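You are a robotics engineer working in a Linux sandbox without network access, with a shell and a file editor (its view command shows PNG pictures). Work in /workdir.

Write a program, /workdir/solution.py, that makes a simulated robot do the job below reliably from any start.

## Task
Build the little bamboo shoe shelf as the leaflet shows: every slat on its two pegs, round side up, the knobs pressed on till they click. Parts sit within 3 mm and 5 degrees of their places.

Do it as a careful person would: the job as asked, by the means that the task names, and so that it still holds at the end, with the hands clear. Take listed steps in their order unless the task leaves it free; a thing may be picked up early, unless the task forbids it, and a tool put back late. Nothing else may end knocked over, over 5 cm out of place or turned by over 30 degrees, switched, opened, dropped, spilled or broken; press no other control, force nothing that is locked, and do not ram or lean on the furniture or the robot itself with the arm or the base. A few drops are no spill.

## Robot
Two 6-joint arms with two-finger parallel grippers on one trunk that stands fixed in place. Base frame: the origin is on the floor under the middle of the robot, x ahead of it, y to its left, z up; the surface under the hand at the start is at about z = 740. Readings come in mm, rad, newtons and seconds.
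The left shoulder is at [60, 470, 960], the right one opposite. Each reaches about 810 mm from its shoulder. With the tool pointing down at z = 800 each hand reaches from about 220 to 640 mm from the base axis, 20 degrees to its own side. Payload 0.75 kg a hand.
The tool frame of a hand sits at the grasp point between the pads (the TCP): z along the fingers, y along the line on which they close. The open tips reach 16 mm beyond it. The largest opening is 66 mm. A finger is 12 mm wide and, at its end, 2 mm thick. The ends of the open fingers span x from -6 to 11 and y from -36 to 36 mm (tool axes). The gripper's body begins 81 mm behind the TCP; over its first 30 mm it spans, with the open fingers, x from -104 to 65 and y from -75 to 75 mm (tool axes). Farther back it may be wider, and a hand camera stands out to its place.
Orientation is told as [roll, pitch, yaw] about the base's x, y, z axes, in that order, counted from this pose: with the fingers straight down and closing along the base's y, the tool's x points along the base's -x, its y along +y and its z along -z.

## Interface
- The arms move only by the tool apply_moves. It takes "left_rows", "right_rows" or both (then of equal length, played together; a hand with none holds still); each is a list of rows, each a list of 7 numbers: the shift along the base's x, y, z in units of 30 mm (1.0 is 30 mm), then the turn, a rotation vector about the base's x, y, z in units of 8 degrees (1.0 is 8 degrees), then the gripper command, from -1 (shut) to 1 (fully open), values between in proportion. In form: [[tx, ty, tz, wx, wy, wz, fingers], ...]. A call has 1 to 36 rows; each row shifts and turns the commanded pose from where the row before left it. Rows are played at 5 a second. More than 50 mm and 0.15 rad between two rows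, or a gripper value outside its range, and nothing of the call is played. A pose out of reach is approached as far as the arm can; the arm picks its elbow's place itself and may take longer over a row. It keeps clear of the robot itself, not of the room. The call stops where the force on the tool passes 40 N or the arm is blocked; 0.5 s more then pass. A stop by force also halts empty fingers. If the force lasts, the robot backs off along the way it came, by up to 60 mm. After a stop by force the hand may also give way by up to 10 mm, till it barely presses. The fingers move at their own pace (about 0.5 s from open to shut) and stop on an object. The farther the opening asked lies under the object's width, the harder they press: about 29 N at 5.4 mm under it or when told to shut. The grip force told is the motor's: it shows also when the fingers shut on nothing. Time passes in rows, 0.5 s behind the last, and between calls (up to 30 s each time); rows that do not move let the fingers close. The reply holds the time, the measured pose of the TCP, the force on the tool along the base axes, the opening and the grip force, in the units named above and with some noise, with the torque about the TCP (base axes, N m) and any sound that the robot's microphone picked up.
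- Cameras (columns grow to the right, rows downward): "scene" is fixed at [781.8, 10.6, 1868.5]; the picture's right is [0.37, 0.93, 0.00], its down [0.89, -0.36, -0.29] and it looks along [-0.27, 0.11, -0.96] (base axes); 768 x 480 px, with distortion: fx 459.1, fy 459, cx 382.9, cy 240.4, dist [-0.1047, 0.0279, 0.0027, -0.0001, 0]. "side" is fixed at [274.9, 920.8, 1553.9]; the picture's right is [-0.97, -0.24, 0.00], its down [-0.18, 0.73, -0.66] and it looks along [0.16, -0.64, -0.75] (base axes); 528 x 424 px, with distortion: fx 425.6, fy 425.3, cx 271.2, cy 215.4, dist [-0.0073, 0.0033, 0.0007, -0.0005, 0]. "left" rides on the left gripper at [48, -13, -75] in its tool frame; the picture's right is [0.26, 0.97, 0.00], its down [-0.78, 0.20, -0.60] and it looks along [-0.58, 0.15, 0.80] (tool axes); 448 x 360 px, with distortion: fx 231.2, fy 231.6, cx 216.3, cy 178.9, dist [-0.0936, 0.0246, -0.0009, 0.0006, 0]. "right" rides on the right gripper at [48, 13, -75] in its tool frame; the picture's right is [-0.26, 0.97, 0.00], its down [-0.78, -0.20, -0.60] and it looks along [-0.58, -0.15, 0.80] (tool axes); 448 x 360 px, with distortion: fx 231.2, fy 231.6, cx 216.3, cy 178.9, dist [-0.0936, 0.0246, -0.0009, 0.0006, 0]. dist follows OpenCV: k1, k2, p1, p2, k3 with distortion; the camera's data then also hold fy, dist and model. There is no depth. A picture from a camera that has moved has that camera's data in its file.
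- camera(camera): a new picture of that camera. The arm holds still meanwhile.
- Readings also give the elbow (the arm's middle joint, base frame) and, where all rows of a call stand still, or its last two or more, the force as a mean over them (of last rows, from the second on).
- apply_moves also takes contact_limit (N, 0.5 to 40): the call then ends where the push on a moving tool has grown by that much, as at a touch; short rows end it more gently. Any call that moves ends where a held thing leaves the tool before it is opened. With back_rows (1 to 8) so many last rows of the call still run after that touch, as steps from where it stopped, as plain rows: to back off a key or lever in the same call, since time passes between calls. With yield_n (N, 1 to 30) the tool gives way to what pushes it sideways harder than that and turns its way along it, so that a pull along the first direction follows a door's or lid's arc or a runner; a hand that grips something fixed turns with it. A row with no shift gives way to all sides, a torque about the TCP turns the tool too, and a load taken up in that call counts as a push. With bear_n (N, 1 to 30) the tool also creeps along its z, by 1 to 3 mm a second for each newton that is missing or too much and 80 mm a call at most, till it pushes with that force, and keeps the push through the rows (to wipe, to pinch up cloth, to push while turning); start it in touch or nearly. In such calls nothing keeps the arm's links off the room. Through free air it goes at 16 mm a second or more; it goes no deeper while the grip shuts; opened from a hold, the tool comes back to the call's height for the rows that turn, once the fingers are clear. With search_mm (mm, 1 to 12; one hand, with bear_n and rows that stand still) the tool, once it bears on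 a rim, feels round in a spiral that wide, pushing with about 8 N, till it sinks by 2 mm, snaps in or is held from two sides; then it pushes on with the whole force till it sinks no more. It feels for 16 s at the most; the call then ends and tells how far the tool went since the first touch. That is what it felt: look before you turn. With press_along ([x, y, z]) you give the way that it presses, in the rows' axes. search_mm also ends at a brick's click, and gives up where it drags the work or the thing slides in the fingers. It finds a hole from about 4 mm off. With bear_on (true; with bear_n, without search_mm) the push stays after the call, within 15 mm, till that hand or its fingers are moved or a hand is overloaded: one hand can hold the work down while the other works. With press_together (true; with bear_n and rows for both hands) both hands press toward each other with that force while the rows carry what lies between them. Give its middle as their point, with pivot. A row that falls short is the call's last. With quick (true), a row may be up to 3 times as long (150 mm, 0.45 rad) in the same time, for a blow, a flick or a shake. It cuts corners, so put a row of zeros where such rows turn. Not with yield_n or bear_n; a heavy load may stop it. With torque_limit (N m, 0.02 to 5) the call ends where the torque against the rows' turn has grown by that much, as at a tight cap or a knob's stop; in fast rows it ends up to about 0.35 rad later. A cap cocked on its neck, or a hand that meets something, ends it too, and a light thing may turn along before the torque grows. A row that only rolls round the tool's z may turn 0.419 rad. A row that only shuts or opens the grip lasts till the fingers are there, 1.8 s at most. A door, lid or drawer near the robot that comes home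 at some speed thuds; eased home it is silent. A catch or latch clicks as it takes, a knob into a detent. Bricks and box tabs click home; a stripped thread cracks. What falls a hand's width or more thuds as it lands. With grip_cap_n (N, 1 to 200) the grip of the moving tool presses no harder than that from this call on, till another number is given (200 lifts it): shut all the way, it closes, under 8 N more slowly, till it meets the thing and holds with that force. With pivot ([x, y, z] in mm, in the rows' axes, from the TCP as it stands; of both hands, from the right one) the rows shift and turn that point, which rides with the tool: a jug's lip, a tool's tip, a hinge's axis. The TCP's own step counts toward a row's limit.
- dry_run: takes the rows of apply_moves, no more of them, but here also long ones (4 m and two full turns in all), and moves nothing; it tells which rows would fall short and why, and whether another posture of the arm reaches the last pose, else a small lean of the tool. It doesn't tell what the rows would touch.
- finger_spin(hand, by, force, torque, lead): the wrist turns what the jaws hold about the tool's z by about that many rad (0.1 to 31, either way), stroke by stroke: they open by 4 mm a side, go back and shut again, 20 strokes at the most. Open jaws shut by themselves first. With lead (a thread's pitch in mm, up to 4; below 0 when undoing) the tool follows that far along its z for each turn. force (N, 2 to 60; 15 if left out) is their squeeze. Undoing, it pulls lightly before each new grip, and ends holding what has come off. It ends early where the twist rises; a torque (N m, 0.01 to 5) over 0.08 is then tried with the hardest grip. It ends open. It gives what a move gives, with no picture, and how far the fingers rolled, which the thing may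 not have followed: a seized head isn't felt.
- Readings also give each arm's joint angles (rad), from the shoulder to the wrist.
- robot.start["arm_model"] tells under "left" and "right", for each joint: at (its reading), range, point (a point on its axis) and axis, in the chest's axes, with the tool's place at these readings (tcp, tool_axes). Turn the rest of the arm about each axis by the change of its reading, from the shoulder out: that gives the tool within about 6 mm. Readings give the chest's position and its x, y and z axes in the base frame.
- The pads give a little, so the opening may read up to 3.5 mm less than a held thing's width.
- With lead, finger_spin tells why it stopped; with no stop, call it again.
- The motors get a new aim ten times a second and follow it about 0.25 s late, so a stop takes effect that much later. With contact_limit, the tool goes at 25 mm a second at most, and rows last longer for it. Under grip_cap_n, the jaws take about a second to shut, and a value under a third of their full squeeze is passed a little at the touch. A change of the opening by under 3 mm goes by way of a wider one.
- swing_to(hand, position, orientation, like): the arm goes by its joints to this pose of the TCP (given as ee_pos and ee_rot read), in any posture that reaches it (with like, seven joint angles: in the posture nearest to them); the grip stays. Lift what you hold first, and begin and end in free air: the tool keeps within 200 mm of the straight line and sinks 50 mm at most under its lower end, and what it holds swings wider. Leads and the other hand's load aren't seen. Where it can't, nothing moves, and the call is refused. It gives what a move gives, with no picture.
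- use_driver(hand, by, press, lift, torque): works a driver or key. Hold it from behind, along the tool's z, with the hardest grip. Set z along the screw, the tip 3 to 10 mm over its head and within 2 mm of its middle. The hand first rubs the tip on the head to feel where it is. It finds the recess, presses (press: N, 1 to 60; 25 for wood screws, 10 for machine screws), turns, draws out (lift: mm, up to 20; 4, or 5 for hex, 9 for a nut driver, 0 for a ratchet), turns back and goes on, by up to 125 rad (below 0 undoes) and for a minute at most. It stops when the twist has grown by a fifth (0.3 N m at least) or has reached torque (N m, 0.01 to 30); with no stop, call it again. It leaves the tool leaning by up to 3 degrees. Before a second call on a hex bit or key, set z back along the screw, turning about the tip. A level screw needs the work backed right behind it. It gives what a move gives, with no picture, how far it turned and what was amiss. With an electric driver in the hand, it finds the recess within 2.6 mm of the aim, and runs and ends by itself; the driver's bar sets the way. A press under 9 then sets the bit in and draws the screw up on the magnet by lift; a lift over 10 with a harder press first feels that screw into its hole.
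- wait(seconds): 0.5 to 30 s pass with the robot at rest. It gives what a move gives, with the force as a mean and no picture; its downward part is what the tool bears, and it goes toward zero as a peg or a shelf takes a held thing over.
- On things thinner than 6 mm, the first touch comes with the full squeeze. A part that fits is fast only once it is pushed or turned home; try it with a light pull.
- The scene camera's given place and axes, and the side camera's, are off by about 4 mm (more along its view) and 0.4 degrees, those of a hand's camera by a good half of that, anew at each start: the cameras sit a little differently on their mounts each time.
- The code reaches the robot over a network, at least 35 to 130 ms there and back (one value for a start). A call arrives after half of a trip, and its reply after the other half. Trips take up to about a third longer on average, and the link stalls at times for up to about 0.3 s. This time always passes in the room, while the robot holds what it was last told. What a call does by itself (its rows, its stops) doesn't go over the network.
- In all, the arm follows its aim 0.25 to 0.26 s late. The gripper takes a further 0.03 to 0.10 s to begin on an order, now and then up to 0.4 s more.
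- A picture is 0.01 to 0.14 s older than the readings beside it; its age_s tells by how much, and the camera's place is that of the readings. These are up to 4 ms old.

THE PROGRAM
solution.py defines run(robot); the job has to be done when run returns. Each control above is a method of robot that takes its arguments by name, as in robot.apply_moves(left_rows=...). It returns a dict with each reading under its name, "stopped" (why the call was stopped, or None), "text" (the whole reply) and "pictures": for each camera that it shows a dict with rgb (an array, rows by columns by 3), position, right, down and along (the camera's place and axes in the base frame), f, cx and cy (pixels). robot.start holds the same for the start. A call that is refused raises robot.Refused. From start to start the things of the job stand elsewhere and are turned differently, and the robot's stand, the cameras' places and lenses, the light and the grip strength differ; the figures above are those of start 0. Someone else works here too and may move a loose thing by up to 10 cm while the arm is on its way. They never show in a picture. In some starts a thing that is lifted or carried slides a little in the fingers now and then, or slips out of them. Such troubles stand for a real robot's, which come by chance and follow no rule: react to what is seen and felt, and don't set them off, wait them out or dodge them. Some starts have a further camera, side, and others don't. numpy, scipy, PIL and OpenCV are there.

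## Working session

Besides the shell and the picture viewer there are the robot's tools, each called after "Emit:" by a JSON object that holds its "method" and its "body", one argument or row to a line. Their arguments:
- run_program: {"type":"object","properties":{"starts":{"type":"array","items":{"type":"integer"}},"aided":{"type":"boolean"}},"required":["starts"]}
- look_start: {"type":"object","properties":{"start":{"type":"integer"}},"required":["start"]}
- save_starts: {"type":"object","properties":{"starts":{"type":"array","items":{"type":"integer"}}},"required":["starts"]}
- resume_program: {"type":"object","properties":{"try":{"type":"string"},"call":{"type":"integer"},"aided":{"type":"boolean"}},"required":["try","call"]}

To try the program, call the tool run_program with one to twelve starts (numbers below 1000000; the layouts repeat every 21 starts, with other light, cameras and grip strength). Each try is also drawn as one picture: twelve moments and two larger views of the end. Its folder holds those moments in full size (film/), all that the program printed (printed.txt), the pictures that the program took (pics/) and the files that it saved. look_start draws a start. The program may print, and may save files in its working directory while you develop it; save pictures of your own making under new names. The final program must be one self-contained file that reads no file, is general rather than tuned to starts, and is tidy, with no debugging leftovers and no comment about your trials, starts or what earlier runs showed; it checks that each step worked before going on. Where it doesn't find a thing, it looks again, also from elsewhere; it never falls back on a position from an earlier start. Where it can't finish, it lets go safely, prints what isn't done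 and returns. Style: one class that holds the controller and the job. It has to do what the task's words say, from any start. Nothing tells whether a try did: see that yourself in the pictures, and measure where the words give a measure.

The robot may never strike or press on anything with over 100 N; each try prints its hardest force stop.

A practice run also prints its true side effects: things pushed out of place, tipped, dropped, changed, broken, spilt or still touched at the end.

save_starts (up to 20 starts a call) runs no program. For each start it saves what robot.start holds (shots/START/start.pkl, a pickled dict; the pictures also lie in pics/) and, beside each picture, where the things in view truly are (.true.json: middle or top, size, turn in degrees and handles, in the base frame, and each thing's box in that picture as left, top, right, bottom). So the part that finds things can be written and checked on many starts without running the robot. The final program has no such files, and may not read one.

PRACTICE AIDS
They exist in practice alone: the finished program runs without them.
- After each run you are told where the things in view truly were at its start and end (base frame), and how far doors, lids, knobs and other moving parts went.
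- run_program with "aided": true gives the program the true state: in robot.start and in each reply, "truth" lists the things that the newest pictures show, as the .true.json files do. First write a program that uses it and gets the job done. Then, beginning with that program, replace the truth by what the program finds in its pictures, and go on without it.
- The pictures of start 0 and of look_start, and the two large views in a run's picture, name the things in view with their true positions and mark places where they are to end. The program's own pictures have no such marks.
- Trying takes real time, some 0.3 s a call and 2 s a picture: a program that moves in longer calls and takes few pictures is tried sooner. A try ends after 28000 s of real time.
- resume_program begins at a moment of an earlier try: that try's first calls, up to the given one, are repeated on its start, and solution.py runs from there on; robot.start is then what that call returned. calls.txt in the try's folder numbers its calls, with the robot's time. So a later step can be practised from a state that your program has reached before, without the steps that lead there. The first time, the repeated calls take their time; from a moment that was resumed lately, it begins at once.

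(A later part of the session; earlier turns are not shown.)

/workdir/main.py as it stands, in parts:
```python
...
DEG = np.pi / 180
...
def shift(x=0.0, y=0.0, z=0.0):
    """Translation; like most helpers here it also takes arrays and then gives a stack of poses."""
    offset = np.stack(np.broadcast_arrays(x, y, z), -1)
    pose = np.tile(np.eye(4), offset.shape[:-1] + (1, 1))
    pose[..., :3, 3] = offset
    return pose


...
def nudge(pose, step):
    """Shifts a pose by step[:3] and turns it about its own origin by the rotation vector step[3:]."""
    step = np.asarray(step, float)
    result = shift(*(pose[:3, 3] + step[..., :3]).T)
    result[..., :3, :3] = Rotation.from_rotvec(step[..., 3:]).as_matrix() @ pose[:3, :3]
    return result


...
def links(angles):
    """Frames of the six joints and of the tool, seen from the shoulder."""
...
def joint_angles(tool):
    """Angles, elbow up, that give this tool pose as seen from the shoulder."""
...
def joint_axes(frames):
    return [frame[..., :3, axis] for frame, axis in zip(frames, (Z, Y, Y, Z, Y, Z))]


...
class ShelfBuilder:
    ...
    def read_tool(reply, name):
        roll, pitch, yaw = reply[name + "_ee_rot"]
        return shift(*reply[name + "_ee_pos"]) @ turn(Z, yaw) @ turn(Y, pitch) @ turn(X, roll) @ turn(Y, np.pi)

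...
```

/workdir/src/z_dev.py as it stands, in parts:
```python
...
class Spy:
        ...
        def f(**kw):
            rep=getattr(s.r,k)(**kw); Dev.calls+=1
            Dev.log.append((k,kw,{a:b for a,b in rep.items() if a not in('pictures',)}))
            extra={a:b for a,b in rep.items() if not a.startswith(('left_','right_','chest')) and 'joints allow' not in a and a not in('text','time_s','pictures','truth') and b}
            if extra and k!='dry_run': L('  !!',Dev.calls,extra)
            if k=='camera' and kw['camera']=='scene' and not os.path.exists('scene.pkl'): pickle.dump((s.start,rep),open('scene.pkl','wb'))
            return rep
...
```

```bash
cd /workdir && sed -n '/^PICK/,$p' runs/008_start3/dev.txt | grep -v -E "^ *(File|return|self|~|\^|try|setattr|if not|def )" | cut -c1-150 | awk '/^PICK/{n++} n==1||n==4'; grep -E "SEAT|seat|real|^P" runs/008_start3/dev.txt | cut -c1-150 | head -24
```

```text
PICK c24 slat40 at [344 235 740] left cost 0.0 tcp [-26 0 18] tilt 0 skew 0 lean 0 t95
   travel left c24-25 q[-0.75 0.31 2.06 -0.01 0.81 -0.81] left [15.1 2.4 1.6][0.4 -0.2 -0.1] fr[3 21 9 16 6 17]
  look#10 c26 left agree 0.93 n10 slat40:0.99/0.99/194 2.1s
   sight moved [-0.0 -0.1 0.0][0.0 -0.0 -0.0]
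    to c27 [16.7 0.0 -31.0][0.1 -0.4 -0.3] left [-3.0 -4.5 0.9][-0.6 0.7 2.8] F[-6 4 4]
  look#11 c28 left agree 0.98 n10 slat40:0.99/0.99/190 1.5s
   sight moved [0.0 0.0 0.0][-0.0 0.0 0.0]
    to c29 [-3.3 -4.4 -2.8][-0.6 0.7 2.7] left [1.9 4.0 0.2][0.8 -0.6 -3.0] F[-5 6 4]
    to c30 [1.9 4.0 0.2][0.8 -0.6 -3.0] left [0.7 -3.9 -1.3][-0.8 0.2 1.8] F[5 -5 -7]
    to c31 [0.6 -3.9 -17.3][-0.8 0.2 1.8] left [-1.7 1.4 1.2][0.4 0.2 -0.9] F[-5 4 5]
    to c32 [-1.7 1.4 1.2][0.4 0.2 -0.9] left [0.9 -2.3 0.7][-0.5 -0.2 0.7] F[7 -6 -7]
    to c33 [0.9 -2.3 0.7][-0.5 -0.2 0.7] left [0.2 1.5 -1.1][0.4 -0.1 -0.3] F[1 -0 -7]
    to c34 [0.2 1.5 -1.1][0.4 -0.1 -0.3] left [-0.2 -0.4 1.2][-0.1 0.0 0.2] F[-1 -1 4]
   opening 0 c35 -> 21.7 32.9
    to c36 [0.0 0.0 35.0][0.0 0.0 0.0] left [-1.6 0.1 -0.3][0.1 0.2 -0.4] F[0 1 -8]
  look#12 c37 left agree 0.98 n10 slat40:0.88/0.62/182 1.5s
   load moved [-0.2 0.3 -0.4][0.0 0.2 0.5] open 21.7
PUT c37 slat40 frame[0 50 36] cost 0.0
   travel left c37-38 q[-0.81 0.82 1.05 -0.01 1.30 -0.81] left [2.7 -2.8 7.0][-0.6 -0.5 1.0] fr[3 18 6 5 2 6]
  look#13 c39 left agree 0.91 n7 slat40:0.91/0.81/184 1.9s
   load moved [0.1 0.0 -0.2][0.1 0.1 -0.0] open 21.7
    to c40 [3.1 -2.8 -9.1][-0.6 -0.6 1.0] left [0.0 -0.2 -1.4][0.1 0.0 -0.6] F[-10 10 2]
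  look#14 c41 left agree 0.89 n6 slat40:0.92/0.81/182 1.6s
   load moved [0.1 0.0 -0.1][-0.1 0.1 -0.0] open 21.7
    to c42 [0.1 -0.4 -6.0][-0.1 0.0 -0.6] left [-0.0 -0.4 1.1][0.2 -0.1 0.2] F[-0 -0 4]
    to c43 [-0.0 -0.4 1.1][0.2 -0.1 0.2] left [-0.4 -0.0 0.7][-0.0 -0.2 -0.3] F[-11 12 1]
    to c44 [-0.4 -0.0 0.7][-0.0 -0.2 -0.3] left [0.6 1.1 0.4][-0.1 -0.0 0.4] F[3 -2 -4]
    to c45 [0.6 1.1 0.4][-0.1 -0.0 0.4] left [0.2 0.3 0.8][0.1 -0.2 -0.3] F[10 -11 -4]
    to c46 [0.2 0.3 0.8][0.1 -0.2 -0.3] left [-0.1 -1.0 0.9][-0.2 0.0 -0.1] F[11 -12 -4]
  look#15 c47 left agree 0.87 n5 slat40:0.95/0.94/186 1.6s
   load moved [0.2 -0.0 -0.2][-0.0 0.0 -0.0] open 21.7
    to c48 [-0.0 -1.0 -1.2][-0.3 0.0 -0.1] left [1.7 -1.9 1.6][-0.1 -0.2 0.2] F[8 -8 8]
    to c49 [1.7 -1.9 1.6][-0.1 -0.2 0.2] left [-2.7 1.6 -4.7][0.3 0.7 -0.3] F[-11 12 1]
    to c50 [-2.7 1.6 -4.7][0.3 0.7 -0.3] left [1.5 2.2 -1.8][0.5 -0.2 -0.1] F[1 0 3]
    to c51 [1.5 2.2 -1.8][0.5 -0.2 -0.1] left [-1.1 -1.0 1.8][-0.3 0.1 0.5] F[-11 11 2]
    to c52 [-1.1 -1.0 1.8][-0.3 0.1 0.5] left [0.7 0.5 1.4][0.1 -0.5 -0.2] F[12 -13 -5]
  look#16 c53 left agree 0.85 n5 slat40:0.94/0.94/181 3.0s
   load moved [0.1 -0.0 -0.0][0.0 0.1 -0.0] open 21.7
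    to c54 [0.7 -0.1 1.7][0.1 -0.4 -0.2] left [-0.6 -1.0 0.9][-0.2 0.2 -0.2] F[5 -4 -6]
    to c55 [-0.6 -1.0 0.9][-0.2 0.2 -0.2] left [0.5 1.1 -2.3][0.2 -0.2 0.1] F[-0 1 -6]
    to c56 [0.5 1.1 -2.3][0.2 -0.2 0.1] left [-1.6 -0.0 0.0][0.2 0.4 -0.1] F[2 -3 3]
    to c57 [-1.6 -0.0 0.0][0.2 0.4 -0.1] left [0.8 0.6 0.6][0.1 -0.1 -0.2] F[-6 7 1]
    to c58 [0.8 0.6 0.6][0.1 -0.1 -0.2] left [0.5 -1.5 -0.7][-0.5 -0.3 0.2] F[-12 12 1]
  look#17 c59 left agree 0.87 n5 slat40:0.93/0.92/183 1.9s
   load moved [0.1 -0.0 -0.1][0.0 0.0 -0.0] open 21.7
    to c60 [0.9 -1.8 -0.2][-0.5 -0.3 0.2] left [-0.8 0.4 -0.2][0.2 0.2 -0.3] F[1 -1 3]
    to c61 [-0.8 0.4 -0.2][0.2 0.2 -0.3] left [0.6 0.1 0.1][-0.0 -0.4 0.3] F[-11 11 1]
    to c62 [0.6 0.1 0.1][-0.0 -0.4 0.3] left [-1.4 -0.0 0.4][-0.3 0.5 0.2] F[13 -14 -4]
    to c63 [-1.4 -0.0 0.4][-0.3 0.5 0.2] left [0.7 1.6 0.4][0.4 -0.2 -0.6] F[11 -12 -5]
    to c64 [0.7 1.6 0.4][0.4 -0.2 -0.6] left [-1.7 -1.1 0.0][-0.3 0.4 0.3] F[12 -13 -5]
  look#18 c65 left agree 0.83 n5 slat40:0.95/0.94/185 2.9s
   load moved [-0.0 -0.0 -0.1][0.0 0.1 -0.0] open 21.7
    to c66 [-1.2 -1.3 -6.9][-0.3 0.4 0.3] left [1.0 0.5 -4.9][0.4 -0.2 0.2] F[-2 4 4]
    to c67 [1.0 0.5 -11.2][0.4 -0.2 0.2] left [-1.0 0.3 -1.9][0.2 0.4 -0.1] F[-2 3 8]
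  look#19 c68 left agree 0.77 n5 slat40:0.89/0.50/186 3.9s
   load moved [-0.3 0.0 0.1][-0.0 0.2 -0.0] open 21.7
   SEAT off [1.0 -0.7 2.0][-0.1 0.0 0.2]
   opening 34 c69 -> 34.9 0.1
    to c70 [-0.8 -0.0 55.0][0.0 0.0 0.0] left [-0.5 -0.2 4.4][-0.6 -0.3 0.0] F[1 -0 -6]
  look#20 c71 left agree 0.94 n7 slat40:0.95/0.82/182 1.5s
   sight moved [1.0 -0.6 0.2][0.0 0.0 0.1] seat [1.2 -0.4 0.2][0.0 0.0 0.0]
PICK c168 slat31 at [588 -446 740] right cost 0.2 tcp [-30 0 19] tilt 12 skew 0 lean 0 t429
   travel left c168-170 q[1.35 -0.30 1.75 0.00 1.69 0.00] left [0.0 -3.4 -16.3][-0.5 0.8 -0.1] fr[2 22 5 5 3 5]
   travel right c170-171 q[0.21 0.78 1.22 -0.28 1.20 1.62] left [8.6 -4.0 12.6][2.0 -0.6 -0.5] fr[2 20 5 5 4 5]
  look#43 c172 right agree 0.93 n4 slat31:0.94/0.94/162 1.3s
   sight moved [0.4 0.3 -0.0][-0.0 -0.0 -0.1]
    to c173 [11.9 -9.1 -21.3][1.7 -0.8 -0.5] left [-1.2 -1.8 1.7][-0.3 -0.3 -0.3] F[-12 -2 3]
  look#44 c174 right agree 0.92 n3 slat31:0.92/0.91/190 1.2s
   sight moved [-0.0 0.0 0.0][-0.0 -0.0 -0.0]
    to c175 [-0.5 -1.4 -2.3][-0.4 -0.3 -0.2] left [0.7 0.7 1.6][0.4 -0.0 0.1] F[5 0 2]
    to c176 [1.4 -2.6 -14.1][0.4 -0.0 0.1] left [-2.5 -2.0 -4.8][-0.2 0.8 -0.2] F[-2 0 3]
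    to c177 [-2.5 -2.0 -4.8][-0.2 0.8 -0.2] left [1.9 1.0 2.2][0.2 -0.6 -0.2] F[-11 -2 3]
    to c178 [1.9 1.0 2.2][0.2 -0.6 -0.2] left [-0.7 -1.2 0.3][0.4 -0.0 0.4] F[2 0 -5]
    to c179 [-0.7 -1.2 0.3][0.4 -0.0 0.4] left [1.5 -1.2 -0.8][-0.4 0.0 -0.3] F[11 3 -6]
   opening 0 c180 -> 21.9 32.8
    to c181 [0.0 0.0 35.0][0.0 0.0 0.0] left [1.7 1.4 2.3][0.3 -0.6 -0.3] F[-1 -0 -6]
  look#45 c182 right agree 1.00 n3 slat31:0.92/0.88/166 1.3s
   load moved [0.5 -0.5 0.9][-0.2 -0.6 -0.8] open 21.9
PUT c182 slat31 frame[0 -50 36] cost 0.0
   travel right c182-183 q[0.94 0.89 0.94 -0.21 1.26 0.94] left [2.2 -1.8 1.7][-0.7 -0.5 -0.1] fr[2 21 3 5 3 5]
  look#46 c184 right agree 0.94 n9 slat31:0.90/0.84/174 1.6s
   load moved [-0.1 0.1 -0.2][0.1 0.2 0.0] open 21.9
    to c185 [2.3 -2.0 -16.0][-0.6 -0.6 -0.2] left [-2.2 -0.9 -0.3][0.0 0.5 0.2] F[1 2 3]
  look#47 c186 right agree 0.91 n8 slat31:0.88/0.76/171 1.5s
   load moved [0.3 0.1 -0.1][0.1 -0.1 -0.0] open 21.9
    to c187 [-1.9 -1.0 -5.7][0.1 0.4 0.4] left [-0.3 1.7 2.0][0.4 -0.1 -0.1] F[2 3 3]
    to c188 [-0.3 1.7 2.0][0.4 -0.1 -0.1] left [-1.9 -2.6 -1.4][-0.7 0.1 -0.0] F[-0 -1 -5]
    to c189 [-1.9 -2.6 -1.4][-0.7 0.1 -0.0] left [-1.0 1.9 -0.9][0.3 0.3 -0.0] F[11 15 -4]
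    to c190 [-1.0 1.9 -0.9][0.3 0.3 -0.0] left [1.5 0.3 4.3][0.3 -0.5 0.1] F[-9 -13 1]
    to c191 [1.5 0.3 4.3][0.3 -0.5 0.1] left [-0.9 0.3 1.3][0.2 0.2 0.0] F[1 1 -6]
  look#48 c192 right agree 0.86 n8 slat31:0.91/0.84/172 1.6s
   load moved [0.0 0.0 0.0][0.1 -0.0 -0.0] open 21.9
    to c193 [-0.9 0.4 -1.8][0.2 0.1 0.1] left [-0.2 -1.1 -3.3][-0.7 0.1 0.1] F[11 16 -3]
    to c194 [-0.2 -1.1 -3.3][-0.7 0.1 0.1] left [0.6 0.9 1.0][0.2 0.0 0.3] F[-6 -9 2]
    to c195 [0.6 0.9 1.0][0.2 0.0 0.3] left [0.9 0.3 1.9][0.4 -0.3 -0.7] F[-2 -2 2]
    to c196 [0.9 0.3 1.9][0.4 -0.3 -0.7] left [-1.3 1.2 -2.0][0.1 0.3 0.4] F[12 16 -3]
    to c197 [-1.3 1.2 -2.0][0.1 0.3 0.4] left [0.7 -1.8 -0.3][-0.4 0.0 -0.3] F[-3 -5 1]
  look#49 c198 right agree 0.88 n8 slat31:0.97/0.97/171 1.6s
   load moved [-0.2 0.0 0.1][0.1 0.1 0.0] open 21.9
    to c199 [0.8 -2.4 -0.5][-0.5 -0.2 -0.2] left [1.7 2.3 0.8][0.2 -0.2 -0.0] F[11 16 -4]
    to c200 [1.7 2.3 0.8][0.2 -0.2 -0.0] left [0.1 0.1 -0.3][0.5 0.1 0.0] F[-10 -14 1]
  look#50 c201 right agree 0.85 n8 slat31:0.92/0.90/171 2.7s
   load moved [0.0 0.0 0.1][0.1 -0.0 -0.0] open 21.9
    to c202 [0.4 -0.1 -7.7][0.5 -0.0 0.1] left [-0.4 -2.3 -2.6][-0.5 0.1 0.1] F[4 7 9]
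    to c203 [-0.4 -2.3 -8.9][-0.5 0.1 0.1] left [-1.9 -3.0 -8.8][-0.8 0.6 -0.2] F[1 4 14]
  look#51 c204 right agree 0.90 n7 slat31:0.95/0.94/173 1.5s
   load moved [-0.1 -0.0 0.0][0.1 -0.0 0.2] open 21.9
   SEAT off [2.0 3.8 9.4][0.9 -0.2 -0.1]
   opening 34 c205 -> 34.7 0.1
    to c206 [-10.4 -0.4 54.0][0.0 0.0 0.0] left [1.0 -0.6 1.3][0.3 -0.3 -0.4] F[2 2 -5]
  look#52 c207 right agree 0.89 n10 slat31:0.74/0.20/170 2.0s
   sight moved [1.1 2.2 -0.1][-0.0 -0.2 0.1] seat [0.8 2.1 -0.2][0.0 -0.2 0.2]
Traceback (most recent call last):
<run_path>.Trouble: a slat isn't where it was

real 520 cpu 99
PICK c24 slat40 at [344 235 740] left cost 0.0 tcp [-26 0 18] tilt 0 skew 0 lean 0 t95
PUT c37 slat40 frame[0 50 36] cost 0.0
   SEAT off [1.0 -0.7 2.0][-0.1 0.0 0.2]
   sight moved [1.0 -0.6 0.2][0.0 0.0 0.1] seat [1.2 -0.4 0.2][0.0 0.0 0.0]
PICK c71 slat34 at [331 -169 740] right cost 0.0 tcp [-26 0 18] tilt 0 skew 0 lean 0 t196
PUT c86 slat34 frame[0 -100 36] cost 0.0
   SEAT off [-0.6 0.4 1.8][0.5 -0.1 0.0]
   sight moved [-0.5 0.3 0.1][-0.0 -0.1 0.1] seat [-0.6 0.3 0.1][-0.0 -0.1 0.1]
PICK c120 slat36 at [361 286 740] left cost 0.0 tcp [-26 0 18] tilt 0 skew 0 lean 0 t313
PUT c134 slat36 frame[0 100 36] cost 0.0
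   SEAT off [-0.5 0.8 1.3][0.2 0.2 0.0]
   sight moved [-0.3 0.2 0.2][-0.0 0.0 0.0] seat [0.2 0.3 0.2][-0.0 0.0 0.0]
PICK c168 slat31 at [588 -446 740] right cost 0.2 tcp [-30 0 19] tilt 12 skew 0 lean 0 t429
PUT c182 slat31 frame[0 -50 36] cost 0.0
   SEAT off [2.0 3.8 9.4][0.9 -0.2 -0.1]
   sight moved [1.1 2.2 -0.1][-0.0 -0.2 0.1] seat [0.8 2.1 -0.2][0.0 -0.2 0.2]
    self.complete(seats)
    self.carry(self.next_move(seats))
    s=p.place.seat; L(f'PUT c{Dev.calls} {nm(arm.load)} {s.name[0]+f1(s.name[1:],0) if s else "table"+f1([*p.place.pose[:2,3],heading(p.place.pose)/DE
real 520 cpu 99
```

```bash
cd /workdir && cat > t15.py <<'E'
exec(open('main.py').read())
import pickle,sys
def series(run,h):
    st=pickle.load(open(f'runs/{run}/scene.pkl','rb'))[0]; log=pickle.load(open(f'runs/{run}/calls.pkl','rb'))
    S=shift(60,470 if h=='left' else -470,960); cmd=ShelfBuilder.read_tool(st,h); out=[]
    for i,(k,kw,rep) in enumerate(log):
        if k=='apply_moves' and h+'_rows' in kw:
            cs=[]
            for r in kw[h+'_rows']: cmd=nudge(cmd,np.r_[np.array(r[:3])*30,np.array(r[3:6])*8*DEG]); cs.append(joint_angles(inv(S)@cmd))
            out.append((i+1,np.array(cs),joint_angles(inv(S)@ShelfBuilder.read_tool(rep,h)),rep))
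    return out
if __name__=='__main__':
  np.set_printoptions(suppress=True,linewidth=200,precision=1,sign=' ',formatter={'float':lambda x:f'{x:6.1f}'})
  o=series('008_start3','left')
  for a,b in zip(o,o[1:]):
    if 26<b[0]<35 or 40<b[0]<62: print(b[0],len(b[1]),'dc',1000*(b[1][-1]-a[1][-1]),'dq',1000*(b[2]-a[2]),'lead',1000*(b[1][-1]-b[2]))
E
python3 t15.py
```

```text
27 7 dc [  36.1  107.1  -33.4   39.3  -78.1   64.0] dq [  36.2  108.2  -28.3   34.5  -86.9   62.6] lead [   4.0   39.2  -30.9    8.2    0.7    2.0]
29 4 dc [ -12.6    9.5   -3.4  -59.3   -4.1  -66.3] dq [  -8.2   12.9   -7.8  -56.1   -4.0  -62.6] lead [  -0.4   35.8  -26.5    5.0    0.6   -1.6]
30 4 dc [   7.8  -44.4   21.5   49.2   13.0   52.9] dq [   1.6   -9.9   10.9   49.5    7.2   45.4] lead [   5.8    1.3  -16.0    4.7    6.5    5.9]
31 5 dc [  -0.0   90.9  -21.3  -34.0  -61.4  -29.0] dq [   2.2   56.8   -9.6  -27.6  -60.5  -22.8] lead [   3.6   35.4  -27.7   -1.6    5.6   -0.3]
32 4 dc [  -8.1  -41.9   17.0   16.0   14.7   21.2] dq [  -1.7   -4.2    5.8   13.8   13.7   15.3] lead [  -2.9   -2.4  -16.4    0.5    6.6    5.5]
33 4 dc [  -0.5   -0.7  -15.2  -17.3   -9.1  -16.4] dq [  -0.2   -3.3   -3.2  -19.2   -5.1   -1.0] lead [  -3.2    0.3  -28.4    2.4    2.5   -9.9]
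34 4 dc [   0.0   40.0   13.2   21.1    0.0   -5.2] dq [   0.1    6.2    0.5   14.1   -2.2   -4.1] lead [  -3.2   34.1  -15.8    9.4    4.8  -11.0]
42 4 dc [   0.0    9.3   15.7   -0.0  -13.4   21.3] dq [   1.7   10.5    6.6   -2.5  -18.5   16.5] lead [   0.9   29.6  -37.2    5.1   23.3   -2.3]
43 4 dc [  -7.5    0.0  -15.3    2.8    9.7  -15.9] dq [  -0.2    4.1   -9.6    0.4    9.0   -9.3] lead [  -6.4   25.5  -42.9    7.5   24.0   -8.8]
44 4 dc [  -1.3  -39.6   13.4    2.4   -7.0   13.8] dq [  -4.0   -0.2   -0.7    4.0    0.3    6.7] lead [  -3.7  -13.9  -28.8    5.9   16.6   -1.6]
45 4 dc [   9.2   -3.5    5.6  -11.2   -3.8  -13.2] dq [   3.3   -1.6    4.6   -5.5   -3.8   -6.8] lead [   2.2  -15.8  -27.8    0.1   16.7   -8.0]
46 4 dc [  -6.9   -1.9    1.1   13.4    0.0   14.0] dq [  -0.3   -1.9    4.4    6.8   -1.6    1.4] lead [  -4.4  -15.8  -31.1    6.7   18.3    4.6]
48 4 dc [   0.0   39.4   -0.0  -13.5   -5.1    2.4] dq [   0.7   -0.1   10.6   -5.1   -7.1    7.5] lead [  -5.1   23.7  -41.7   -1.6   20.3   -0.5]
49 4 dc [  -0.7    4.7  -25.5   11.3   11.2  -15.7] dq [  -0.8   -0.3  -21.8    6.9    6.0  -12.4] lead [  -4.9   28.7  -45.4    2.7   25.5   -3.8]
50 4 dc [   0.0    4.9   15.3  -14.9    0.0   18.1] dq [  -1.2    1.3    8.0  -15.1   -1.2    8.9] lead [  -3.6   32.3  -38.2    3.0   26.7    5.4]
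51 4 dc [   7.8    3.5   -8.3   19.5    1.0    0.0] dq [   2.3    9.3   -5.1   15.1    3.3    6.3] lead [   1.9   26.5  -41.3    7.3   24.3   -1.0]
52 4 dc [  -6.9  -45.0   10.5  -14.9   -7.6  -17.6] dq [   0.3   -1.1    0.3  -13.1    1.1   -6.4] lead [  -5.3  -17.4  -31.1    5.5   15.7  -12.2]
54 4 dc [  -1.6   -3.6    1.0   16.5   -1.3    0.0] dq [  -2.0   -4.9    7.6   15.0   -6.6   -7.1] lead [  -4.9  -16.1  -37.7    7.0   20.9   -5.1]
55 4 dc [  -0.0   -0.0  -10.8  -15.5    9.8   16.6] dq [  -0.6   -1.9   -7.6  -10.3    9.3    8.9] lead [  -4.3  -14.2  -40.9    1.8   21.4    2.7]
56 4 dc [   7.0   43.0   10.4   14.0  -10.3  -13.1] dq [   2.1    0.6    7.3    6.1  -14.8   -3.0] lead [   0.6   28.3  -37.8    9.7   26.0   -7.4]
57 4 dc [  -7.4    1.3   -8.0  -11.3   12.1   -0.0] dq [  -2.6    0.9    0.1   -4.1    5.2   -3.1] lead [  -4.3   28.6  -45.9    2.5   32.9   -4.2]
58 4 dc [   6.4    0.0   -2.7   12.0    3.2   13.5] dq [   1.5    0.9   -6.1    4.5   15.2    7.1] lead [   0.7   27.8  -42.5    9.9   20.8    2.1]
60 4 dc [   0.0    0.5    0.0  -12.5  -14.3  -12.6] dq [  -0.3   -0.2    1.8   -0.7  -15.1   -8.3] lead [   1.0   28.5  -44.3   -1.9   21.6   -2.3]
61 4 dc [  -0.0    0.0   -0.0   -0.0    7.7   14.8] dq [   0.6    3.5   -5.9   -5.9   12.2   11.7] lead [   0.4   25.0  -38.4    4.0   17.2    0.9]
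```

```bash
cd /workdir && cat > t16.py <<'E'
exec(open('t15.py').read().split("if __name__")[0])
np.set_printoptions(suppress=True,linewidth=200,precision=2)
o=series('008_start3','left'); R=[]
for a,b in zip(o,o[1:]):
    if 41<b[0]<66:
        rep=b[3]; fr=links(b[2]); tcp=fr[-1][:3,3]; F=np.array(rep['left_ft_force']); Tq=np.array(rep['left_torque'])
        tau=np.array([ax@(np.cross(tcp-f[:3,3],F)/1000+Tq) for f,ax in zip(fr,joint_axes(fr))])
        q=np.array(rep['left_joint angles'])[[0,1,3,4,5,6]]*[-1,1,1,-1,1,-1]
        R.append(np.r_[1000*(b[1][-1]-b[2]),tau,1000*(b[2]-a[2]),1000*(q-b[2])])
R=np.array(R)
for j in range(6):
    p=np.polyfit(R[:,j],R[:,6+j],1); print(j,'slope',p[0]*1000,'resid Nm',np.std(R[:,6+j]-np.polyval(p,R[:,j])).round(3),'corr',np.corrcoef(R[:,j],R[:,6+j])[0,1].round(2),'q-ik',R[:,18+j].std().round(2))
for j in(2,4,5): print(np.c_[R[:,12+j],R[:,j],R[:,6+j]].T)
print(o[20][3]['text'])
E
python3 t16.py
```

```text
0 slope -71.42242568471778 resid Nm 0.292 corr -0.58 q-ik 0.54
1 slope -14.83482705720324 resid Nm 1.827 corr -0.18 q-ik 0.99
2 slope -376.36095059067924 resid Nm 2.453 corr -0.69 q-ik 1.65
3 slope -15.836927938637777 resid Nm 0.14 corr -0.34 q-ik 0.85
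4 slope 265.0292923109422 resid Nm 2.217 corr 0.45 q-ik 1.67
5 slope -3.953365843920432 resid Nm 0.035 corr -0.48 q-ik 1.16
[[  6.6   -9.59  -0.74   4.59   4.41  10.63 -21.81   8.03  -5.12   0.33   7.58  -7.65   7.28   0.09  -6.09   1.84  -5.85   3.34   1.25   0.97]
 [-37.22 -42.94 -28.79 -27.76 -31.11 -41.74 -45.42 -38.16 -41.3  -31.09 -37.68 -40.86 -37.76 -45.89 -42.45 -44.3  -38.44 -29.42 -28.02 -27.47]
 [ -0.19   3.95  -0.26  -2.88  -4.79  -5.31   4.4   -1.01   4.21  -4.55   0.35   0.92  -1.14   1.9    4.47  -0.37   4.51  -4.45  -4.3   -3.98]]
[[-18.52   9.03   0.34  -3.84  -1.6   -7.1    6.    -1.21   3.31   1.11  -6.56   9.3  -14.79   5.23  15.25 -15.11  12.16 -10.42  -0.23   1.23]
 [ 23.31  23.98  16.63  16.68  18.28  20.31  25.46  26.66  24.33  15.65  20.92  21.45  25.95  32.86  20.85  21.64  17.22  15.94  21.98  23.06]
 [  0.52   2.84  -0.98  -2.72  -3.7   -1.94   2.96   0.19   3.01  -3.66  -0.84  -0.53  -0.26   1.25   3.16   0.24   2.97  -3.35  -3.73  -3.83]]
[[ 16.54  -9.35   6.65  -6.84   1.42   7.49 -12.44   8.91   6.33  -6.36  -7.08   8.87  -3.03  -3.11   7.12  -8.29  11.67  -8.48  -5.91   9.72]
 [ -2.26  -8.81  -1.62  -7.98   4.63  -0.49  -3.79   5.36  -0.96 -12.17  -5.09   2.68  -7.35  -4.24   2.08  -2.27   0.86  -7.95  -2.04   5.72]
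 [ -0.06   0.02  -0.03   0.04  -0.05   0.05   0.     0.03  -0.01   0.06   0.02  -0.02   0.    -0.02  -0.05   0.07  -0.03  -0.03  -0.03  -0.07]]
time_s: 132.1
left_ee_pos: [431.6, 77.5, 806.8]
left_ee_rot: [0.016, 0.024, -0.002]
left_ft_force: [-1.6, 1.3, 3.3]
left_mean force: [-0.26, -0.05, 3.56]
left_torque: [0.12, 0.01, 0.06]
left_opening: 21.7
left_finger_force: 33.2
left_joint angles: [0.81, 0.853, 0.0, 1.077, 0.009, 1.239, 0.805]
left_elbow: [242.5, 276.6, 1111.1]
right_ee_pos: [109.0, -728.7, 1109.1]
right_ee_rot: [-0.038, -0.03, -1.396]
right_ft_force: [0.3, -1.6, 0.1]
right_mean force: [0.36, -1.97, 0.03]
right_torque: [-0.03, 0.0, 0.0]
right_opening: 66.2
right_finger_force: 0.1
right_joint angles: [-1.354, -0.323, 0.0, 1.742, -0.038, 1.695, 0.037]
right_elbow: [53.0, -434.2, 1266.9]
left joints allow a turn about the tool's z of: [3.84, -2.269]
chest position: [0.1, 0.1, 960.0]
chest axes: [[1.0, 0.0, 0.0], [0.0, 1.0, 0.0], [0.0, 0.0, 1.0]]
```

```bash
cd /workdir; ls; ls src runs; wc -l src/*.py; cat mk.sh; cat sub.py; cat src/a_geometry.py
```

```text
__pycache__
ba0.py
ba1.pkl
ba1.py
core.py
lib0.py
main.py
mk.sh
mont.py
ov.py
pics
runs
shots
solution.py
src
start0
sub.py
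t1.py
t10.py
t11.py
t12.py
t13.py
t14.py
t15.py
t16.py
t2.py
t3.py
t4.py
t5.py
t6.pkl
t6.py
t7.py
t8.py
t9.py
v
vis.py
runs:
003_start19
004_start0
005_start19
005_start3
006_start3
007_start0
007_start1
007_start10
007_start2
007_start3
007_start4
007_start5
007_start6
007_start7
007_start8
007_start9
008_start3
w

src:
a_geometry.py
b_vision.py
c_state.py
d_motion.py
e_survey.py
f_plan.py
g_job.py
x1.py
x2.py
z_dev.py
  286 src/a_geometry.py
  226 src/b_vision.py
  293 src/c_state.py
   93 src/d_motion.py
   75 src/e_survey.py
  153 src/f_plan.py
  171 src/g_job.py
   13 src/x1.py
    2 src/x2.py
   89 src/z_dev.py
 1401 total
#!/bin/bash
cd /workdir/src; cat [a-h]_*.py > ../main.py; cat ../main.py z_dev.py $1 > ../solution.py; python3 -m py_compile ../solution.py
def sub(f,*pairs):
    f='/workdir/src/'+f; s=open(f).read()
    for a,b in zip(pairs[::2],pairs[1::2]):
        assert s.count(a)==1,(f,a,s.count(a)); s=s.replace(a,b)
    open(f,'w').write(s)
def cut(f,a,b,new):
    f='/workdir/src/'+f; s=open(f).read(); assert s.count(a)==1,(f,a,s.count(a)); i=s.index(a); j=s.index(b,i+1) if b else len(s)
    open(f,'w').write(s[:i]+new+s[j:])
"""Builds the little bamboo shoe shelf with two soft arms.

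The arms' readings are too rough for pegs and holes, so every picture is compared, edge by edge,
with models of the parts. One Kalman filter keeps the poses of the parts, the mounts of the cameras
and the errors of the arms. Lengths are in mm, angles in rad, poses are 4 x 4 matrices.
"""
from itertools import product
from types import SimpleNamespace as Record

import cv2
import numpy as np
from numpy.linalg import inv, norm, solve
from scipy.ndimage import gaussian_filter1d
from scipy.spatial import ConvexHull
from scipy.spatial.transform import Rotation

X, Y, Z = range(3)
DEG = np.pi / 180
TABLE_Z = 740.0

# A part's origin is the middle of its underside. Slats run along x, rails along y, posts along z.
RAIL_X, HOLE_Y, PEG_PITCH = 68.0, 145.0, 50.0
FRAME_TOP, RAIL_TOP, PEG_LENGTH = 35.6, 19.8, 10.3
POST_FOOT, POST_SHOULDER, POST_LENGTH = 18.0, 125.7, 163.5
HOLDER_PITCH, HOLDER_TOP = 56.0, 25.0
WIDTH = {"slat": 23.4, "rail": 26.5, "post": 23.1, "knob": 22.5}

UPPER_ARM, ELBOW_OFFSET, FOREARM, HAND_LENGTH = 300.0, 59.5, 300.0, 199.7
STRAIGHT_ELBOW = np.arctan2(ELBOW_OFFSET, UPPER_ARM)
JOINT_LOW = np.array([-2.9, -1.4, STRAIGHT_ELBOW + 0.25, -2.9, 0.25, -2.98])
JOINT_HIGH = np.array([2.9, 1.15, 2.9, 2.9, 2.13, 2.98])
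FRICTION = np.array([3.3, 21, 9, 16, 6, 17]) / 1000
FULL_OPENING = 66.0


# ---------------------------------------------------------------- poses

def shift(x=0.0, y=0.0, z=0.0):
    """Translation; like most helpers here it also takes arrays and then gives a stack of poses."""
    offset = np.stack(np.broadcast_arrays(x, y, z), -1)
    pose = np.tile(np.eye(4), offset.shape[:-1] + (1, 1))
    pose[..., :3, 3] = offset
    return pose


def turn(axis, angle):
    pose = shift(np.zeros(np.shape(angle)))
    i, j = (axis + 1) % 3, (axis + 2) % 3
    pose[..., i, i] = pose[..., j, j] = np.cos(angle)
    pose[..., j, i], pose[..., i, j] = np.sin(angle), -np.sin(angle)
    return pose


def flat(x, y, yaw, z=TABLE_Z):
    return shift(x, y, z) @ turn(Z, yaw)


def heading(pose):
    return np.arctan2(pose[1, 0] - pose[0, 1], pose[0, 0] + pose[1, 1])


def apply(pose, points):
    return np.asarray(points, float) @ np.swapaxes(pose[..., :3, :3], -1, -2) + pose[..., None, :3, 3]


def nudge(pose, step):
    """Shifts a pose by step[:3] and turns it about its own origin by the rotation vector step[3:]."""
    step = np.asarray(step, float)
    result = shift(*(pose[:3, 3] + step[..., :3]).T)
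    result[..., :3, :3] = Rotation.from_rotvec(step[..., 3:]).as_matrix() @ pose[:3, :3]
    return result


def gap(goal, pose):
    """The step that nudges pose onto goal."""
    return np.r_[goal[:3, 3] - pose[:3, 3], Rotation.from_matrix(goal[:3, :3] @ pose[:3, :3].T).as_rotvec()]


def to_twist(point, axes=np.eye(3)):
    """Maps a small step, taken at a point in the given axes, to a twist about the base's origin."""
    return np.block([[axes, np.cross(point, axes.T).T], [np.zeros((3, 3)), axes]])


def unit(vectors):
    return vectors / norm(vectors, axis=-1, keepdims=True)


# ---------------------------------------------------------------- arm

def links(angles):
    """Frames of the six joints and of the tool, seen from the shoulder."""
    offsets = [shift(), shift(), shift(ELBOW_OFFSET, 0, UPPER_ARM), shift(z=FOREARM), shift(), shift()]
    frames = [shift()]
    for offset, axis, angle in zip(offsets, (Z, Y, Y, Z, Y, Z), np.moveaxis(angles, -1, 0)):
        frames.append(frames[-1] @ offset @ turn(axis, angle))
    return frames[1:] + [frames[-1] @ shift(z=HAND_LENGTH)]


def joint_angles(tool):
    """Angles, elbow up, that give this tool pose as seen from the shoulder."""
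    x, y, z = np.moveaxis(tool[..., :3, 3] - HAND_LENGTH * tool[..., :3, 2], -1, 0)
    upper = np.hypot(UPPER_ARM, ELBOW_OFFSET)
    bend = np.arccos(np.clip((x * x + y * y + z * z - upper ** 2 - FOREARM ** 2) / (2 * upper * FOREARM), -1, 1))
    waist = np.arctan2(y, x)
    lean = np.arctan2(np.hypot(x, y), z) - np.arctan2(FOREARM * np.sin(bend), upper + FOREARM * np.cos(bend))
    wrist = turn(Y, -lean - bend) @ turn(Z, -waist) @ tool
    return np.stack([waist, lean - STRAIGHT_ELBOW, bend + STRAIGHT_ELBOW,
                     np.arctan2(wrist[..., 1, 2], wrist[..., 0, 2]), np.arccos(np.clip(wrist[..., 2, 2], -1, 1)),
                     np.arctan2(wrist[..., 2, 1], -wrist[..., 2, 0])], -1)


def joint_axes(frames):
    return [frame[..., :3, axis] for frame, axis in zip(frames, (Z, Y, Y, Z, Y, Z))]


def gravity_torques(angles):
    """Rough torques (N m) that the arm's own weight puts on its joints."""
    frames = links(angles)
    places = [frame[..., :3, 3] for frame in frames]
    masses = [(1, 0.8, (places[1] + places[2]) / 2), (2, 0.8, (places[2] + places[3]) / 2), (4, 0.6, places[4]),
              (5, 0.55, apply(frames[6], [[-10, 0, -85]])[..., 0, :])]
    return np.stack([sum((axis * np.cross(centre - places[joint], [0, 0, -0.00981 * mass])).sum(-1)
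                         for last, mass, centre in masses if joint <= last)
                     for joint, axis in enumerate(joint_axes(frames))], -1)


def hand_balls(side, opening):
    """Balls (x, y, z, radius, margin wanted) that cover a hand, in its tool frame."""
    finger = [(x, y, z, radius, 1) for xs, y, z, radius in (
        ((0, 8), 1, 15.5, 1), ((-1.5, 8.5), 2.6, 9, 2.2), ((-3, 8.5), 4.5, 2, 3.5), ((-4.5, 9), 6.5, -7, 4.5),
        ((-7, 10.5), 9, -19, 6), ((-12, 13), 13, -34, 9), ((-15, 18), 14, -56, 12)) for x in xs]
    balls = [(x, way * (y + opening / 2), z, radius, margin) for x, y, z, radius, margin in finger for way in (-1, 1)]
    balls += [(x, y, -91, 20, 5) for x in (-12, 12) for y in (-60, -30, 0, 30, 60)]
    balls += [(-82, 0, -103, 30, 5), (-50, 0, -100, 22, 5), (53, -13 * side, -82, 20, 5), (35, -13 * side, -98, 18, 5)]
    return np.array(balls + [(0, 0, z, 42, 8) for z in (-135, -168, -200)], float)


def ball_gaps(centres, radii, boxes):
    """Distance of each ball from the nearest of the boxes (pose, half size), up to 40."""
    gaps, points = np.full(centres.shape[:-1], 40.0), centres.reshape(-1, 3)
    low, high = points.min(0) - 40 - radii.max(), points.max(0) + 40 + radii.max()
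    for pose, half in boxes:
        extent = np.abs(pose[:3, :3]) @ half
        if (pose[:3, 3] + extent > low).all() and (pose[:3, 3] - extent < high).all():
            beyond = np.abs((centres - pose[:3, 3]) @ pose[:3, :3]) - half
            gaps = np.minimum(gaps, norm(np.maximum(beyond, 0), axis=-1) + np.minimum(beyond.max(-1), 0) - radii)
    return gaps


# ---------------------------------------------------------------- ways to hold the parts

PAD = np.array([3.8, 0, 12.0])
FINGER_END = 16.5
BACK_OFF = 55.0


def grasp_table(kind):
    """Tool poses in the part's frame, as approached and as held once the jaws have squared the part up.

    A tilt turns the tool about its closing line; a skew or lean turns that line, for parts at the edge of reach.
    """
    options = {
        "slat": [*product(range(-60, 61, 15), (-36, -24, -12, 0, 12, 24, 33, 40), [0], [0]),
                 *product(range(-60, 61, 30), (-36, 24, 33, 40), (-44, -32, -20, 20, 32, 44), [0])],
        "rail": [*product(range(-75, 76, 15), (-36, -24, -12, 0, 12, 24, 33, 40), [0], [0]),
                 *product(range(-75, 76, 25), (-36, 24, 33, 40), [0], (-18, -12, -6, 6, 12, 18))],
        "post": [*product((112, 95, 78), (-30, -15, 0, 15, 30, 40, 50, 60), [0], [0])],
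        "knob": [*product([0], (-36, -24, -12, 0, 12, 24, 32, 38, 44), [0], [0])],
    }[kind]
    offset, tilt, skew, lean = (np.array(options) * [1, DEG, DEG, DEG]).T
    opening = (WIDTH[kind] + 12 * np.abs(np.sin(skew))) / np.cos(skew) + 11
    down = turn(Y, np.pi - tilt)
    if kind in ("post", "knob"):
        held = approach = shift(z=offset + (kind == "knob") * 10) @ down @ shift(*-PAD)
        cost = np.square((tilt - 10 * DEG * (kind == "post")) / 0.5) + (kind == "post") * (112 - offset) / 40
    else:
        spot = turn(Z, np.pi / 2 * (kind == "rail")) @ shift(offset, 0, 1.2 + 2 * (kind == "rail") + 5 * abs(np.sin(tilt)))
        tip = down @ shift(-PAD[X], 0, -FINGER_END)
        held = spot @ tip
        approach = spot @ shift(z=opening / 2 * np.abs(np.sin(lean))) @ turn(Z, skew) @ turn(X, lean) @ tip
        cost = np.square(tilt / 0.45) + np.square((offset + 30 * (kind == "slat")) / 45)
        cost += 3 * ((skew != 0) | (lean != 0)) + np.square(skew / 0.4) + np.square(lean / 0.15)
    spins = turn(Z, np.arange(0, 360, 15 if kind in ("post", "knob") else 180) * DEG)
    return Record(approach=approach, held=held, opening=opening, cost=cost, skew=skew, lean=lean, spins=spins)


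# ---------------------------------------------------------------- models of the parts

TABLE, DARK, LIGHT, PEG, HOLE, POST, KNOB, BLOCK, FINGER = range(9)
COLOURS = np.array([(128, 128, 128), (125, 62, 27), (200, 142, 60), (167, 130, 77), (32, 20, 12),
                    (150, 88, 32), (62, 38, 30), (170, 132, 82), (34, 34, 34)], float)


def contrast(inner, outer):
    """Channel weights that best tell two colours apart under changing light; zeros if they look alike."""
    spread = sum(colour[:, :, None] * colour[:, None] for colour in (inner, outer)) / 16 + 64 * np.eye(3) + 64
    weights = solve(spread, (inner - outer)[..., None])[..., 0]
    strength = (weights * (inner - outer)).sum(1, keepdims=True)
    return weights * (strength > 3) / np.maximum(strength, 3)


def lathe(profile, x=0.0, y=0.0, z=0.0, sides=16):
    stretch = 2 / (1 + np.cos(np.pi / sides))
    return np.array([(x + stretch * radius * np.cos(angle), y + stretch * radius * np.sin(angle), z + height)
                     for radius, height in profile for angle in np.arange(sides) * 2 * np.pi / sides])


def beam(profile, half_length, axis, across=0.0, z=0.0):
    points = np.array([(end * half_length, across + side * width, z + height)
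                       for width, height in profile for side in (-1, 1) for end in (-1, 1)])
    return points if axis == X else points[:, [1, 0, 2]]


def rail_solids(x=0.0, z=0.0):
    profile = [(12.6, 0), (13.23, 0.64), (13.23, 13.5), (12.3, 16.2), (10.6, 17.3), (2, 19.6)]
    holes = [(lathe([(6.4, 19.5), (6.4, 19.7)], x, end * HOLE_Y, z, 20), HOLE) for end in (-1, 1)]
    pegs = [(lathe([(2.56, 18.6), (2.56, 28.1), (1.92, 30.15)], x, k * PEG_PITCH, z, 12), PEG) for k in range(-2, 3)]
    return [(beam(profile, 161.5, Y, x, z), DARK)] + holes + pegs


def finger_solids(way):
    blade = [(x, y, 16) for x in (-1.1, 8.7) for y in (0, 1.8)]
    blade += [(x, y, -38) for x in (-19.4, 20.5) for y in (4.7, 21.8)]
    root = [(x, y, z) for x, z in ((22, -34), (30, -45), (30, -58), (24, -90), (-27, -90), (-27, -50), (-21, -34))
            for y in (4, 25)]
    return [(np.array(blade) * [1, way, 1], FINGER), (np.array(root, float) * [1, way, 1], None)]


def box_balls(centre, half):
    """Balls (x, y, z, radius, margin wanted) in a row along a box."""
    radius, way = np.median(half), np.eye(3)[half.argmax()]
    length = half.max() - radius
    return [(*(centre + way * at), radius, 2) for at in np.linspace(-length, length, 2 + int(length / 9))]


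def model(solids, boxes=()):
    """A shape made of convex solids (corners, material), with points along all edges that may show.

    A solid without material only hides things. The boxes (centre, half size) are what the hands avoid.
    """
    shape = Record(solids=[], boxes=np.array(boxes, float).reshape(-1, 2, 3))
    samples = []
    for number, (corners, material) in enumerate(solids):
        hull = ConvexHull(corners)
        centre = (corners.min(0) + corners.max(0)) / 2
        shape.solids.append(Record(planes=np.unique(hull.equations.round(4), axis=0), corners=corners,
                                   centre=centre, radius=norm(corners - centre, axis=1).max(),
                                   material=FINGER if material is None else material))
        normals, girth = hull.equations[:, :3], np.median(np.ptp(corners, axis=0))
        for face, corner in product(range(len(normals)), range(3)):
            other = hull.neighbors[face, corner]
            start, end = corners[np.delete(hull.simplices[face], corner)]
            length = norm(end - start)
            if material is not None and other > face and length > 0.5 and normals[face] @ normals[other] < 0.99999:
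                count = max(1, round(length / 1.5))
                samples += [np.r_[start + (k + 0.5) / count * (end - start), (end - start) / length,
                                  normals[face], normals[other], number, material, girth] for k in range(count)]
    shape.samples, shape.balls = np.array(samples), np.array([ball for box in shape.boxes for ball in box_balls(*box)])
    return shape


def models():
    cross_bar = [(14, 0), (14.6, 0.64), (14.6, 11.2), (12.7, 13.2), (9.3, 14.1)]
    slat = [(11.7, 0), (11.7, 5.03), (10.05, 6.8), (7, 7.7), (2, 8.37)]
    post = [(lathe([(11.54, POST_FOOT), (11.54, POST_SHOULDER)], sides=24), POST),
            (lathe([(5.33, POST_SHOULDER - 1), (5.33, POST_LENGTH - 3.8), (3.76, POST_LENGTH)]), PEG),
            (lathe([(3.76, 0), (5.33, 3.8), (5.33, POST_FOOT + 1)]), PEG)]
    return {
        "frame": model(rail_solids(-RAIL_X, 15.7) + rail_solids(RAIL_X, 15.7)
                       + [(beam(cross_bar, 93.7, X, end * HOLE_Y), DARK) for end in (-1, 1)],
                       [box for way in (-1, 1) for box in (((way * RAIL_X, 0, 18), (13.5, 162, 18)),
                                                           ((way * RAIL_X, 0, 41), (3, 103, 5)),
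                                                           ((0, way * HOLE_Y, 8), (94, 15, 8)))]),
        "rail": model(rail_solids(), [((0, 0, 10), (13.3, 162, 10)), ((0, 0, 25), (3, 103, 5))]),
        "slat": model([(beam(slat, 84.8, X), LIGHT)]
                      + [(lathe([(3.33, 8.2), (3.33, 8.5)], end * RAIL_X), HOLE) for end in (-1, 1)],
                      [((0, 0, 4.2), (85, 11.7, 4.2))]),
        "post": model(post, [((0, 0, 72), (11.5, 11.5, 54)), ((0, 0, 82), (5.4, 5.4, 82))]),
        "knob": model([(lathe([(11.24, 0), (11.24, 19.8), (5.3, 27.8)], sides=24), KNOB)],
                      [((0, 0, 14), (11.2, 11.2, 14))]),
        "holder": model([(beam([(33.7, 0), (33.7, HOLDER_TOP)], 111, Y), BLOCK)], [((0, 0, 12.5), (34, 111, 12.5))]),
        "finger-": model(finger_solids(-1)),
        "finger+": model(finger_solids(1)),
    }
```

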